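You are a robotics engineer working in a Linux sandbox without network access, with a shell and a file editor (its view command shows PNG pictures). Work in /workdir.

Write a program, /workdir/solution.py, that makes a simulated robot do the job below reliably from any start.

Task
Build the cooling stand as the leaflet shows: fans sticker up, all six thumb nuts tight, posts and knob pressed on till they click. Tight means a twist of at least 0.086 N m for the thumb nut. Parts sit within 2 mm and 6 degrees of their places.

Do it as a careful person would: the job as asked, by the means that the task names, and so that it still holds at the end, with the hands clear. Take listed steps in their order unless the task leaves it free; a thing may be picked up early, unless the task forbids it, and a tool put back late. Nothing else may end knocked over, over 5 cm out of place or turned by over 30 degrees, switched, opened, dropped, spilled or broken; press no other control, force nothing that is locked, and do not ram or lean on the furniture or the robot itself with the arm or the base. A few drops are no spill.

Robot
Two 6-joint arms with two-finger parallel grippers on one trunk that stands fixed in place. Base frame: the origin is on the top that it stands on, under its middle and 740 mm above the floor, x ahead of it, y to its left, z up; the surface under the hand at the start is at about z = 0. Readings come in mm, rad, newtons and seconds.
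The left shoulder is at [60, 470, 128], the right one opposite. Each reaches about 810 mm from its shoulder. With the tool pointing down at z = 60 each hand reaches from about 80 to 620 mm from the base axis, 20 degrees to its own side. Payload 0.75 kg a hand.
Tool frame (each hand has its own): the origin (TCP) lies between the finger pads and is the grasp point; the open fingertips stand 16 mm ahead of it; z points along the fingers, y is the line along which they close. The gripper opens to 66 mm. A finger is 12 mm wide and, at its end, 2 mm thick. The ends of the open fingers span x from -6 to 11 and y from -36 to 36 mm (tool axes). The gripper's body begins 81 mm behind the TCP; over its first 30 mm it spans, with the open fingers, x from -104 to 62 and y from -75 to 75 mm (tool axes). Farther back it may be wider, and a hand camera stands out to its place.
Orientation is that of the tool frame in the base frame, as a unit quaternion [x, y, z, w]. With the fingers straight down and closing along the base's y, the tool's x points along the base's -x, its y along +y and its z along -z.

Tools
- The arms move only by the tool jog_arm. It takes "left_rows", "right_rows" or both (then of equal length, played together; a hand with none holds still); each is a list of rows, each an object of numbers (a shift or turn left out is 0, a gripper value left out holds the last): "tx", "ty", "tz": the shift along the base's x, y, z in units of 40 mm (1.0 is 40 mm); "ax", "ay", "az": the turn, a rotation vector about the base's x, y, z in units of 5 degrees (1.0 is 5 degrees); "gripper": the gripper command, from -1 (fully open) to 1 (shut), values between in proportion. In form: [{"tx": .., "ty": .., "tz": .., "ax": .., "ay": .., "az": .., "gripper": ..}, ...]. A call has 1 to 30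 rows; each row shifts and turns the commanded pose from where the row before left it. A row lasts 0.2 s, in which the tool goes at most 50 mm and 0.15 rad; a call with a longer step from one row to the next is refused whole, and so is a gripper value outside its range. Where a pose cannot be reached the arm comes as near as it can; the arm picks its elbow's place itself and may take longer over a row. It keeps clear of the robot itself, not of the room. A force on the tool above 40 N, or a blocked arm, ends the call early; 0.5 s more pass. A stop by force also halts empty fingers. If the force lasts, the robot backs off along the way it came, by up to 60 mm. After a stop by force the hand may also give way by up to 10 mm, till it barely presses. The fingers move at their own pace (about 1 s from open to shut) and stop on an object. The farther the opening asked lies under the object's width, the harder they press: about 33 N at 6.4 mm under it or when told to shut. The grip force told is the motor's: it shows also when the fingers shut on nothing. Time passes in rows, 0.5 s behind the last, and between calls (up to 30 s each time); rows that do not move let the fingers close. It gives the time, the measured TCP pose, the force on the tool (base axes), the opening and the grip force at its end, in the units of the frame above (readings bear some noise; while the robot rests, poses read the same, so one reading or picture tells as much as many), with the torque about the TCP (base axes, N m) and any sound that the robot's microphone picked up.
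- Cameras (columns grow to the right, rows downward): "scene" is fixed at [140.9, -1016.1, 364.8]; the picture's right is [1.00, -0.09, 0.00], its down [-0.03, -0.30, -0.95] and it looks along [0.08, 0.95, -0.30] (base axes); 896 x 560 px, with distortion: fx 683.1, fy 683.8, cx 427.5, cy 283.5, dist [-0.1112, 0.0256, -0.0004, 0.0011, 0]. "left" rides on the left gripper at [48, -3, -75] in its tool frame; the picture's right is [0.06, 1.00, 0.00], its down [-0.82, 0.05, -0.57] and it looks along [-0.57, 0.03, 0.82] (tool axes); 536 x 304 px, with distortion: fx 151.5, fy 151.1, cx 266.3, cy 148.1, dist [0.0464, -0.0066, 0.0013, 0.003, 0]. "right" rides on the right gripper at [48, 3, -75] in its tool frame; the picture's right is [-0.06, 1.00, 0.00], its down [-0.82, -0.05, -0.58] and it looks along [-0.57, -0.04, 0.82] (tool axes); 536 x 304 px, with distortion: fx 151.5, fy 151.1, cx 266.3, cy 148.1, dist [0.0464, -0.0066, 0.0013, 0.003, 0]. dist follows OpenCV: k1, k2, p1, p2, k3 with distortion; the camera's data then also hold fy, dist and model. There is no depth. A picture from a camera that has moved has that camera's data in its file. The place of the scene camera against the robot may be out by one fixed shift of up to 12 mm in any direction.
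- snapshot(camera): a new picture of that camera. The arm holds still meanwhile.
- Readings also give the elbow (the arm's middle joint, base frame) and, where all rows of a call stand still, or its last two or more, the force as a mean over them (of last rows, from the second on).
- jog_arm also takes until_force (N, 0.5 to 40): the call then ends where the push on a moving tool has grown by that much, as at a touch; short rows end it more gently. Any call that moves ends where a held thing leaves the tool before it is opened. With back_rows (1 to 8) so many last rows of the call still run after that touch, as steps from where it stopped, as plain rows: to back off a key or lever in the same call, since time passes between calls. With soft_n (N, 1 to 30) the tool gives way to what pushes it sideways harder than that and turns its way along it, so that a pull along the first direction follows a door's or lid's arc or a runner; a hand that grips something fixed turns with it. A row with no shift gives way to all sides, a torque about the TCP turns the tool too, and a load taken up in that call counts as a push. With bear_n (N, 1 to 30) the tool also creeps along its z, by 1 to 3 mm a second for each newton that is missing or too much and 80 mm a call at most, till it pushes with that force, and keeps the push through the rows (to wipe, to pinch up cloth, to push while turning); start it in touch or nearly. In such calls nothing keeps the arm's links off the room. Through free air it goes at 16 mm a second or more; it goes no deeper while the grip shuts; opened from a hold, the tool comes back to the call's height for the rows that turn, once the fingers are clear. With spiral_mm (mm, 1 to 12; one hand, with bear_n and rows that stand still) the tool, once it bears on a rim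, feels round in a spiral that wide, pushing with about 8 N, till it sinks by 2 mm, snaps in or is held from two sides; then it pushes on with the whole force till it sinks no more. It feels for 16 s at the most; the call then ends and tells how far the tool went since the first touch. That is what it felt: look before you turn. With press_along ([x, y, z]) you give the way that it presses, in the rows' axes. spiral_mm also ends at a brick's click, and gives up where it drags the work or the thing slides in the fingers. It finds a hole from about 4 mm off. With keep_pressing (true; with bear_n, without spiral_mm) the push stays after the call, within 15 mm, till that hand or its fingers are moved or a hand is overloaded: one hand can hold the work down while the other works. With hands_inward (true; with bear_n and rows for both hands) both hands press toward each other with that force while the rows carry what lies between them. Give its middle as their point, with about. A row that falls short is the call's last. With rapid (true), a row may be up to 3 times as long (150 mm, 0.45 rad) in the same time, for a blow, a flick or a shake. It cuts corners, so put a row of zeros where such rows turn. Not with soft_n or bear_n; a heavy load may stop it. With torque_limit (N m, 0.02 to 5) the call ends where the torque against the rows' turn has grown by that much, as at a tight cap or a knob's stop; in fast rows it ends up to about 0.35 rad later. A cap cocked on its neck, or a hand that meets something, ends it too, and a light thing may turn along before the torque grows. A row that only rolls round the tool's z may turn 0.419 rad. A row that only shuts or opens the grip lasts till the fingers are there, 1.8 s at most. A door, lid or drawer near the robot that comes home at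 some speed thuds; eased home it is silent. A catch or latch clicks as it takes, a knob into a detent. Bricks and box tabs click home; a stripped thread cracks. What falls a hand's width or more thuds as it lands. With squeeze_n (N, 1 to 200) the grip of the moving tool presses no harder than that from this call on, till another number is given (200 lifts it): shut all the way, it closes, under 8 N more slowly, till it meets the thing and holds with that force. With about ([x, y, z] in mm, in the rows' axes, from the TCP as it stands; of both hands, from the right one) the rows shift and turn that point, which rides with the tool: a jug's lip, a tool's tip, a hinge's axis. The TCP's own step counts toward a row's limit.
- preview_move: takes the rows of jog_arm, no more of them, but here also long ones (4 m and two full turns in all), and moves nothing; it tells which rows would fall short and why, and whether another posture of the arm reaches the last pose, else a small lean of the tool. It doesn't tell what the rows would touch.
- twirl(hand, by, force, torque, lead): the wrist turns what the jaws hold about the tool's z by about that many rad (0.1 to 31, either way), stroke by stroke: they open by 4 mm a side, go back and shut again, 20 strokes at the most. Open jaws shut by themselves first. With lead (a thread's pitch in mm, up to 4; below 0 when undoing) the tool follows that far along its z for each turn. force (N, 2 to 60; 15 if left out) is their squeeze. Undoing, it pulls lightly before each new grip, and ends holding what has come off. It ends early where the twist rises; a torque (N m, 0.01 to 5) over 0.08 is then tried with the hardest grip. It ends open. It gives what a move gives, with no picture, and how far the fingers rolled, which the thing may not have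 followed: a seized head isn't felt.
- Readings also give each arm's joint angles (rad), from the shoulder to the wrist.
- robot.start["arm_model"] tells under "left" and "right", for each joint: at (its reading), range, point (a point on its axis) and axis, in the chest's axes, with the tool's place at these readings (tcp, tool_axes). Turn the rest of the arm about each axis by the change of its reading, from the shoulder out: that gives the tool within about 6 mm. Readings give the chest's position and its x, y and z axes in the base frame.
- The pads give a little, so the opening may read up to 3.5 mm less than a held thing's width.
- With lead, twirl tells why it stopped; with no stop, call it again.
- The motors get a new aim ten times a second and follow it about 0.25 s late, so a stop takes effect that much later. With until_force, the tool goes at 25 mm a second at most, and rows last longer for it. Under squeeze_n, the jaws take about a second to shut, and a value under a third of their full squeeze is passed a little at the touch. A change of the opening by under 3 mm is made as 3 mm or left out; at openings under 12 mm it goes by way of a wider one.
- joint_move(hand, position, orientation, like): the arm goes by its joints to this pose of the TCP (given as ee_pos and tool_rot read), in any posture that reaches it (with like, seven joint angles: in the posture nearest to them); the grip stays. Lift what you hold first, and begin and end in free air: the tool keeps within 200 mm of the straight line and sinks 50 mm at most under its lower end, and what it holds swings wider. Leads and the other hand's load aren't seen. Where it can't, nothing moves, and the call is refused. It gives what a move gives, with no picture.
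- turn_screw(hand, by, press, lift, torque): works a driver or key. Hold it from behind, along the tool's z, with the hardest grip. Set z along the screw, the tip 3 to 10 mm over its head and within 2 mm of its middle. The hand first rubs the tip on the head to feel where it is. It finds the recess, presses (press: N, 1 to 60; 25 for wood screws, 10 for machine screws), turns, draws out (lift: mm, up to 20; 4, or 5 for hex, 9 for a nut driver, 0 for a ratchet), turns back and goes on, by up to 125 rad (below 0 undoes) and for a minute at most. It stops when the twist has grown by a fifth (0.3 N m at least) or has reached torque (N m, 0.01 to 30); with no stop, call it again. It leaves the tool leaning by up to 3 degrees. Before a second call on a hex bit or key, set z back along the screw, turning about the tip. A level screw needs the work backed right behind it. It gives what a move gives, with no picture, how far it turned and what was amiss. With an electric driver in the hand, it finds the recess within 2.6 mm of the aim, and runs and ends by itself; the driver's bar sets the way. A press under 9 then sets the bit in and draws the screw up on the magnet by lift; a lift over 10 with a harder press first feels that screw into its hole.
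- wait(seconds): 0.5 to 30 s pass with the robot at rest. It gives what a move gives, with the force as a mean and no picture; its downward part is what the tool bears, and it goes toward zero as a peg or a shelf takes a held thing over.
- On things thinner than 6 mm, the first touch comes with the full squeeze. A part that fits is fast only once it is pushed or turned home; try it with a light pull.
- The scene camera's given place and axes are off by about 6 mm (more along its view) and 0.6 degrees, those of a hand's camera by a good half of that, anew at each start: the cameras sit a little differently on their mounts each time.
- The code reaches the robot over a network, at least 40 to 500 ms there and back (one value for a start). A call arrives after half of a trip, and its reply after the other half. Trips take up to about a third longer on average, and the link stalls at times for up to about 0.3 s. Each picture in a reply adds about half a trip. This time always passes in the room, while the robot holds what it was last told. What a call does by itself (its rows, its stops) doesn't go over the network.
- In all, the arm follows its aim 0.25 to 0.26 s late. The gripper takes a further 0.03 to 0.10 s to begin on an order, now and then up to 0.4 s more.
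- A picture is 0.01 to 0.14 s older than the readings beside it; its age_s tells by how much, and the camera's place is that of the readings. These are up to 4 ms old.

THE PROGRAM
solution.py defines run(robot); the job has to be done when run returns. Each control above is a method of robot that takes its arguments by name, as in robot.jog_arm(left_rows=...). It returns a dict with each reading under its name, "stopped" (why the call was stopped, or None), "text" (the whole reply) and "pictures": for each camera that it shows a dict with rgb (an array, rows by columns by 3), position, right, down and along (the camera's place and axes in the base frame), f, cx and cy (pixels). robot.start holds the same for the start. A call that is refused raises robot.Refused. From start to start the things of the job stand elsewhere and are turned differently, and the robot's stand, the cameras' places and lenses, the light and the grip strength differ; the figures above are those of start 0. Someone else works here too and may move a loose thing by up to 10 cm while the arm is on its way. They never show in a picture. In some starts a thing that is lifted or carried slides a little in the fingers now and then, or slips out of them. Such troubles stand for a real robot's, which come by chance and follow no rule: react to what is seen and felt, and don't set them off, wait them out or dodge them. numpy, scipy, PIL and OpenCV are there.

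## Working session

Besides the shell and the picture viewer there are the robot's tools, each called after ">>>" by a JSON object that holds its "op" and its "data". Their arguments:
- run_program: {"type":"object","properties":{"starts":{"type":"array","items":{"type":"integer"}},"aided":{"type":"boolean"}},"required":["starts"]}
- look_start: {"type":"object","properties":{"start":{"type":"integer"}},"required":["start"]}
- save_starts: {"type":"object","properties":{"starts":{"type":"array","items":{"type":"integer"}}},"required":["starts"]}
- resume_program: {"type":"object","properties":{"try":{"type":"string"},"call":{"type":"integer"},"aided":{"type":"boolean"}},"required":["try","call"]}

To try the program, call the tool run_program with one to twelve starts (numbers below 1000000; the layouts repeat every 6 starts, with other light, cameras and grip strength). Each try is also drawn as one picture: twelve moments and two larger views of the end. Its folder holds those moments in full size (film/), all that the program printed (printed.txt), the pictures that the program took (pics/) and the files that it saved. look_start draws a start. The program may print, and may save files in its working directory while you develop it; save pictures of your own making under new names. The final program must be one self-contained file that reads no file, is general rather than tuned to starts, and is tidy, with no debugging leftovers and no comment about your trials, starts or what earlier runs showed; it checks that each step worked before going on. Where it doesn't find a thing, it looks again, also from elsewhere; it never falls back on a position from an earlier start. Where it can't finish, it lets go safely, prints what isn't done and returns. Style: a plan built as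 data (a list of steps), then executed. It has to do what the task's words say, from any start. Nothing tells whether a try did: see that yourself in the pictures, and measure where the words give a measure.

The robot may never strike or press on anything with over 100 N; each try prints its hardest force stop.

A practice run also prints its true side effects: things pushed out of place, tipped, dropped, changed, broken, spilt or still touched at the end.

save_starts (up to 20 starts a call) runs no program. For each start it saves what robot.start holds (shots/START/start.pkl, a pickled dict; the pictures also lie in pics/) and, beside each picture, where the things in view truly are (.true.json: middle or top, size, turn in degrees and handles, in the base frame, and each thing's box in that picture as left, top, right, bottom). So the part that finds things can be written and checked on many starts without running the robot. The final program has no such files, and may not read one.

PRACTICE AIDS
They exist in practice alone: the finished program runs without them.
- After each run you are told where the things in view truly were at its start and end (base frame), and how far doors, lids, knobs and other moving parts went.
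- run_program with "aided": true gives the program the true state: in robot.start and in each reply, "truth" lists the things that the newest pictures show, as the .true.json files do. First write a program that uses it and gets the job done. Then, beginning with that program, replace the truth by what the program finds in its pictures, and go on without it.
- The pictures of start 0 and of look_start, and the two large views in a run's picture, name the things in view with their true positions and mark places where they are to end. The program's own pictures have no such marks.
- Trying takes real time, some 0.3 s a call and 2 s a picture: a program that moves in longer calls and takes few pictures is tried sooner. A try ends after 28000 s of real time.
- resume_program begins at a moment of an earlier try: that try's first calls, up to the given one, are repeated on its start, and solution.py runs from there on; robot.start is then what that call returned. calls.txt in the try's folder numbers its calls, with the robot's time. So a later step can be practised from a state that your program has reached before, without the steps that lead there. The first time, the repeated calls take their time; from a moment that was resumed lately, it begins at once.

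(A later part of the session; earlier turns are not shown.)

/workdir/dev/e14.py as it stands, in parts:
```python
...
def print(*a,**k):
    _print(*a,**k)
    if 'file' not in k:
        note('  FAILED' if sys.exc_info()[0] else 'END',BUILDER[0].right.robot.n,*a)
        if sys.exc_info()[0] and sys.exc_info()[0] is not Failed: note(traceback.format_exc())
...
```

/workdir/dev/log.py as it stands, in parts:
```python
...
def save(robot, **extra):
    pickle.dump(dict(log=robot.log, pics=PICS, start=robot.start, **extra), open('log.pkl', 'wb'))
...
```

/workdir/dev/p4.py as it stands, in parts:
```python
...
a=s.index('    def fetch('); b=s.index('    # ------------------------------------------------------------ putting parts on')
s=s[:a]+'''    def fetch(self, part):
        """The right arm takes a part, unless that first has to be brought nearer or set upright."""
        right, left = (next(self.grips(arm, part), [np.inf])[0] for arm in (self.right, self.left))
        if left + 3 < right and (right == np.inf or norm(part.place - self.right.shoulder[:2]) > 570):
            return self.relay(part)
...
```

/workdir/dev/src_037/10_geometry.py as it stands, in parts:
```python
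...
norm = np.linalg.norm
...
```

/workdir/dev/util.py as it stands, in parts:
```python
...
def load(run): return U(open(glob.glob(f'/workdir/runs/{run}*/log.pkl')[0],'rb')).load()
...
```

View /workdir/runs/042_start100/film.png

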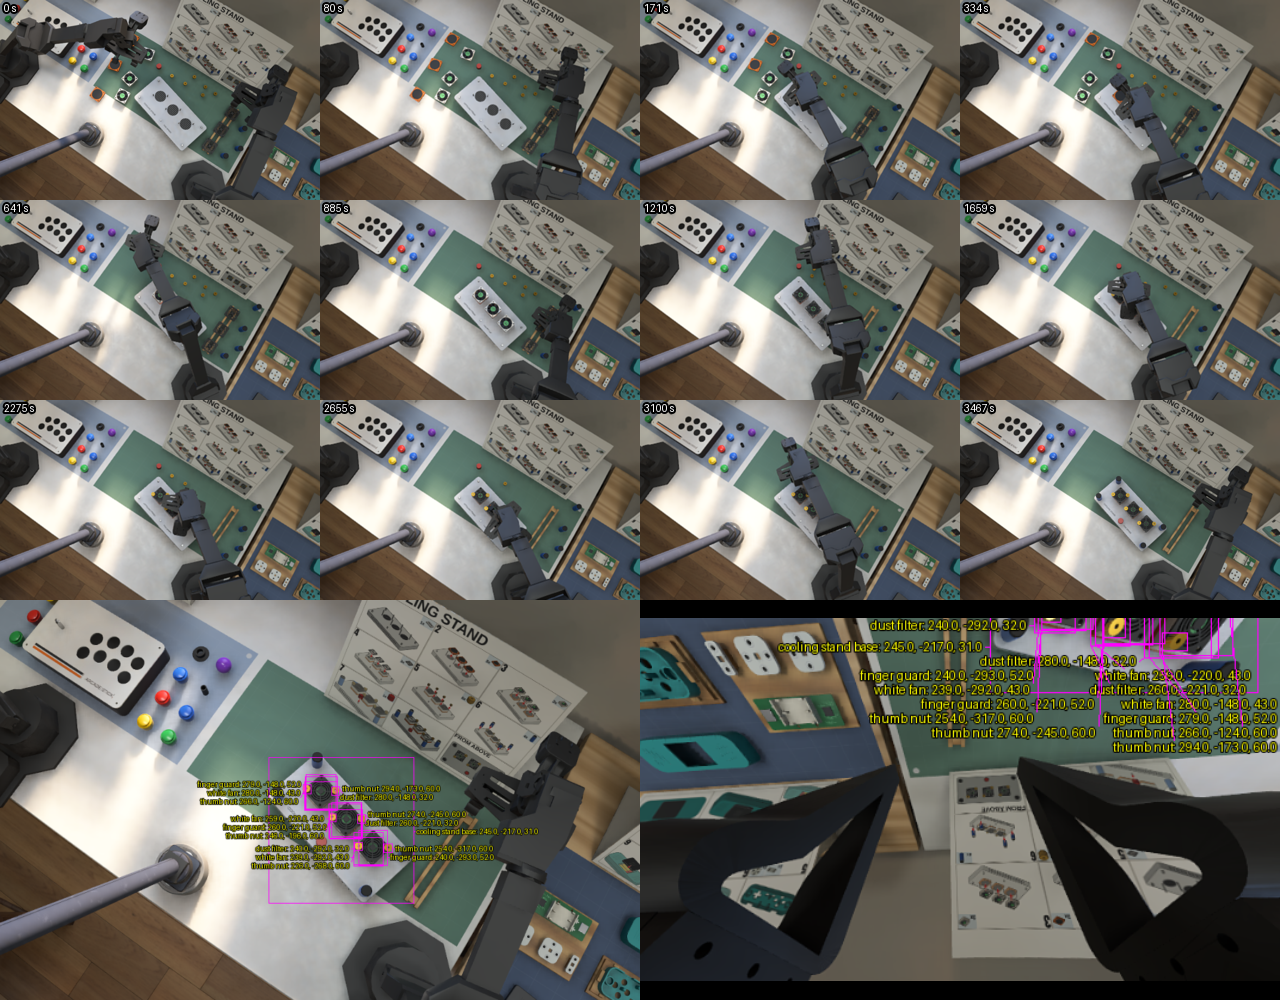

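View /workdir/runs/042_start105/film.png

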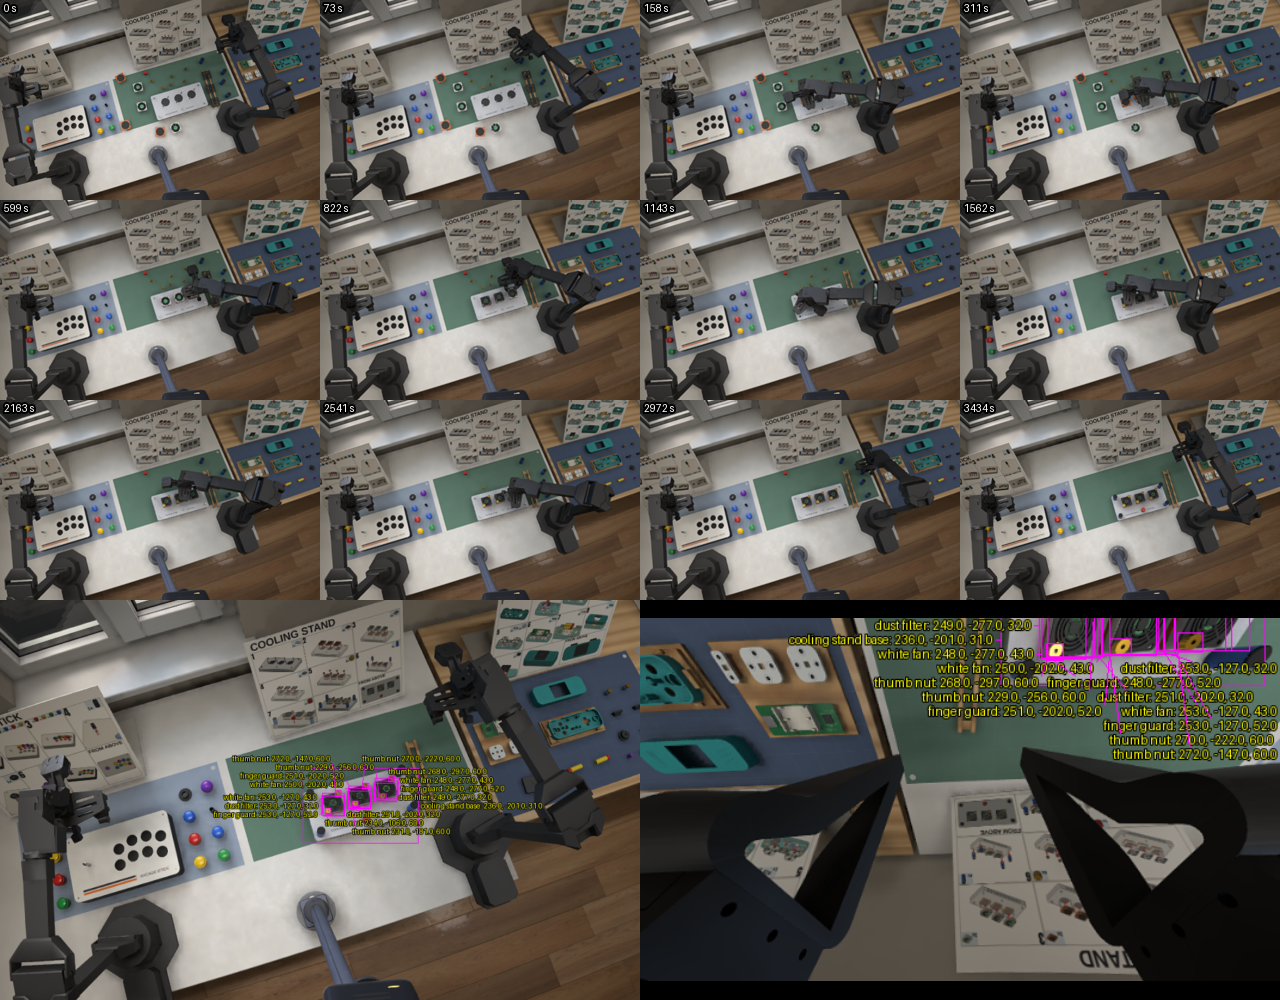

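```bash
cd /workdir && python3 - <<'E'
import glob,re
from PIL import Image, ImageDraw
import numpy as np
S=Image.new('RGB',(1072,608*1))
S=Image.new('RGB',(1608,304*4))
for r,s in enumerate((101,103,107,108)):
    fs=sorted(glob.glob(f'runs/042_start{s}/film/*.png'))
    ps=sorted(glob.glob(f'runs/042_start{s}/pics/*right*.png'),key=lambda f:int(re.findall(r'(\d+)_right',f)[0]))
    print(s,len(ps),ps[-1])
    for c,f in enumerate((ps[-1],ps[-2],ps[-3])):
        im=Image.open(f).convert('RGB'); ImageDraw.Draw(im).text((4,4),f'{s} {f.split("/")[-1]}',fill=(255,255,0)); S.paste(im,(536*c,304*r))
S.save('v/a.png')
E
cmp solution.py dev/final_042.py && cmp solution.py runs/042_start110/solution.py && echo "solution.py is the tested file"
grep -n -E "open\(|pickle|truth|import |print\(|trial|debug|TODO|start [0-9]|run [0-9]" solution.py
```

```text
101 143 runs/042_start101/pics/1606_right.png
103 142 runs/042_start103/pics/1635_right.png
107 143 runs/042_start107/pics/1738_right.png
108 149 runs/042_start108/pics/1574_right.png
solution.py is the tested file
8:import copy
9:import itertools
10:from dataclasses import dataclass
12:import cv2
13:import numpy as np
14:from scipy.spatial.transform import Rotation
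270:    def misses(trial):
271:        return np.concatenate([match.misses(trial) for match in matches])
710:    def marked(trial):
711:        ring = apply(trial, 4.5 * heading(np.arange(8.0)[None]))
713:                  for picture in pictures if facing(picture, trial) > 0.35]
716:    return max((pose, kind.turned_over(pose)), key=marked if kind in (FAN, POST) else lambda trial: trial[2, 2])
753:    def wood(trial):
754:        colours = sample(picture.rgb, picture.project(apply(trial, [points])))[0]
1852:            print(f"{step.name}: {trouble}")
1861:            print("Not done:", ", ".join(undone.name for undone in plan[number:] if undone.kind) or step.name)
1863:    print("The cooling stand is built.")
```

View /workdir/v/a.png

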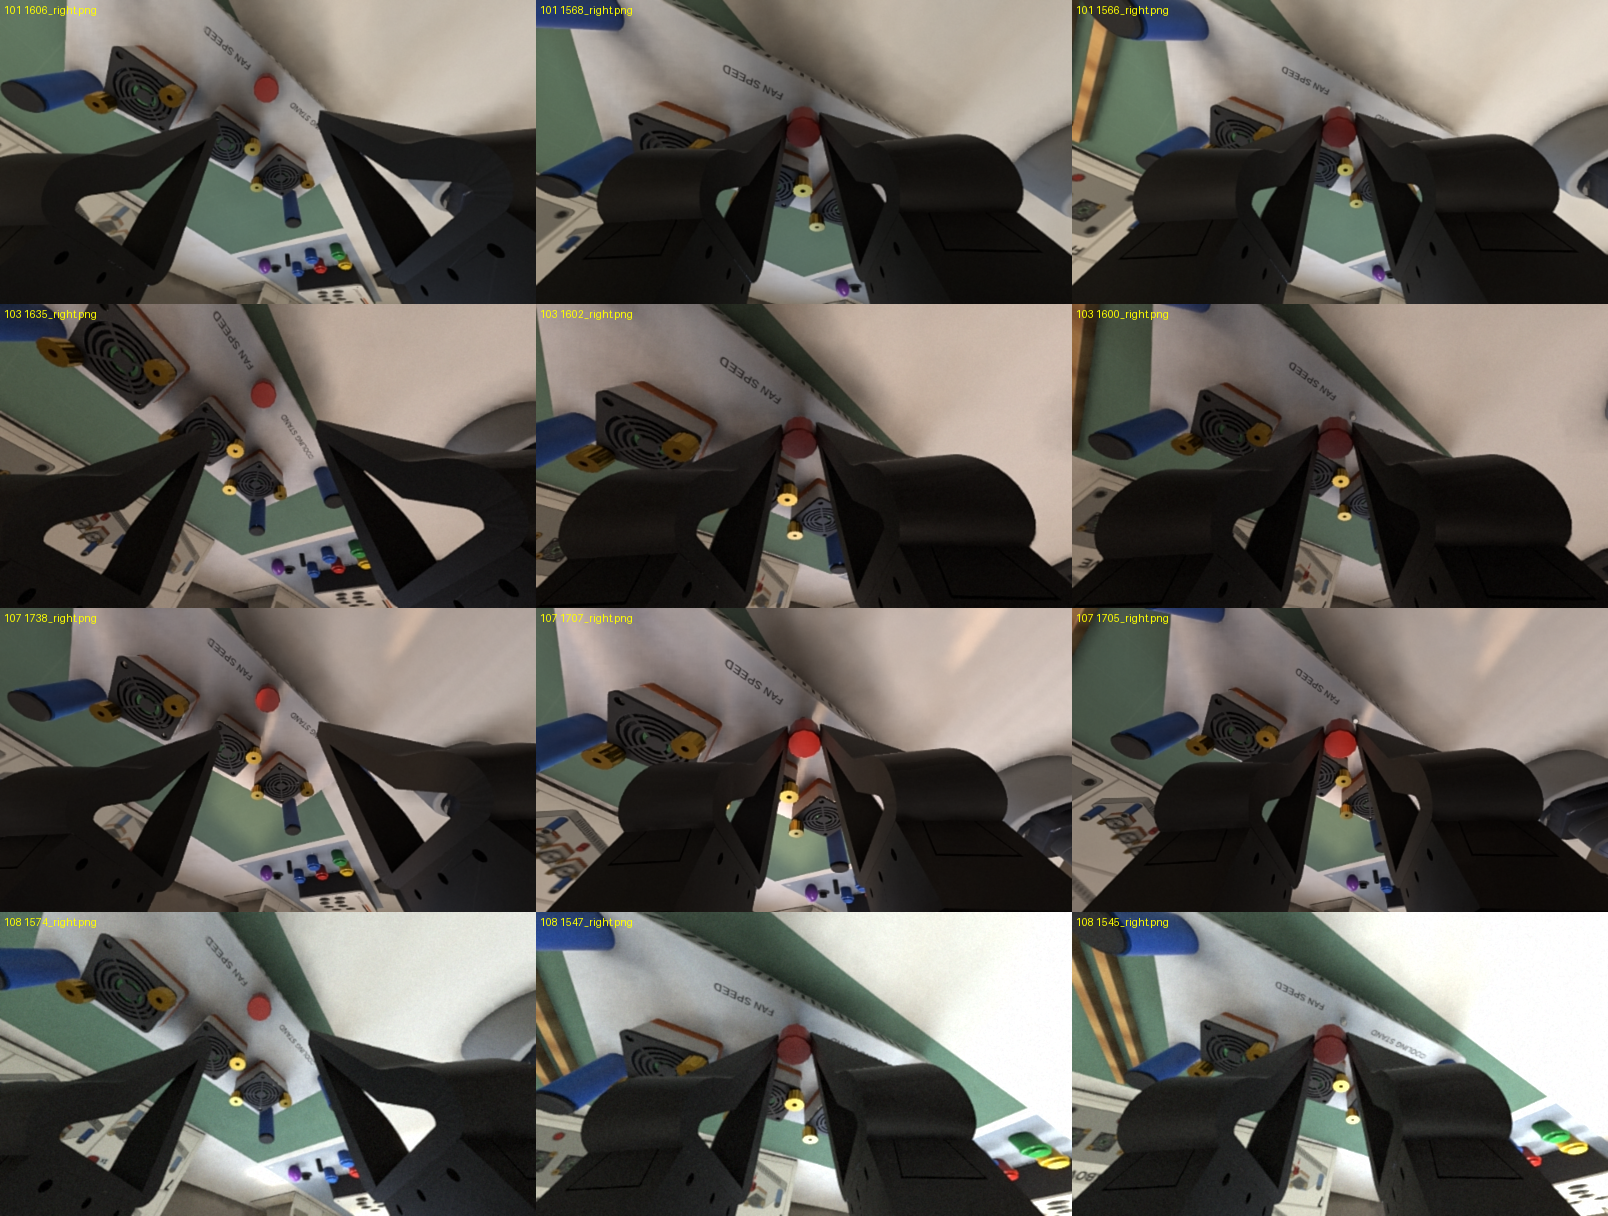

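```bash
cd /workdir && python3 - <<'E'
import glob,re,json
from PIL import Image, ImageDraw
import numpy as np
B={101:(221,-211,-68),103:(257,-204,-87),107:(222,-210,-68),108:(273,-206,-85)}
S=Image.new('RGB',(1608,304*4))
for r,s in enumerate(B):
    ps=sorted(glob.glob(f'runs/042_start{s}/pics/*right*.png'),key=lambda f:int(re.findall(r'(\d+)_right',f)[0]))
    x,y,a=B[s]; a=np.radians(a); R=np.array([[np.cos(a),-np.sin(a)],[np.sin(a),np.cos(a)]])
    seats=[np.r_[R@(k,15)+(x,y),50] for k in(-75,0,75)]
    for c,p in enumerate(seats):
        best=[]
        for f in ps[25:80]:
            d=json.load(open(f[:-4]+'.json')); A=np.array([d['right'],d['down'],d['along']]); L=A@(p-np.array(d['position']))
            if L[2]<=0: continue
            u=L[:2]/L[2]*d['f']+[d['cx'],d['cy']]
            if abs(u[0]-268)<50 and 40<u[1]<125 and np.linalg.norm(L)<170:
                im=np.array(Image.open(f).convert('RGB')).astype(int); w=im[int(u[1])-25:int(u[1])+25,int(u[0])-25:int(u[0])+25]
                best.append((((w[...,1]-w[...,0]>25)&(w[...,1]-w[...,2]>10)).sum(),f))
        f=max(best)[1]; im=Image.open(f).convert('RGB'); ImageDraw.Draw(im).text((4,4),f'{s} station {c+1} {f.split("/")[-1]}',fill=(255,255,0)); S.paste(im,(536*c,304*r))
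S.save('v/a.png')
E
```

```text
(no output)
```

View /workdir/v/a.png

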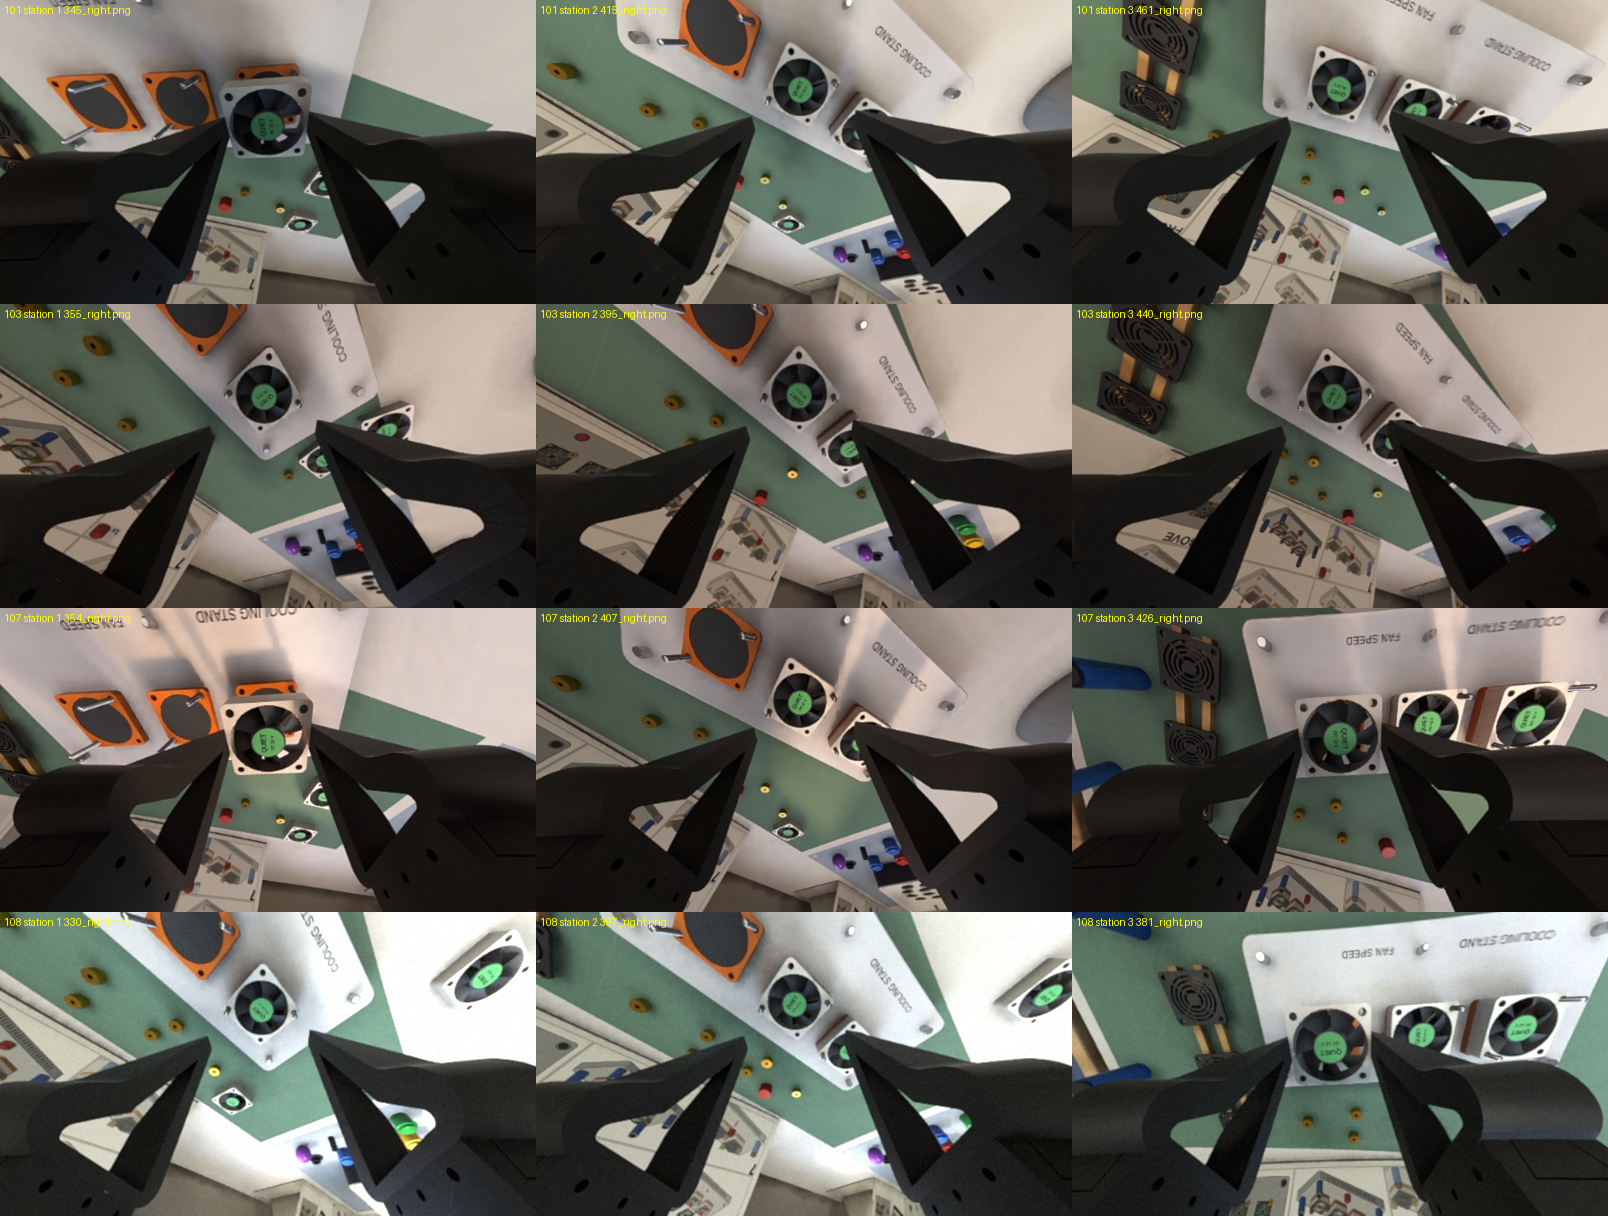

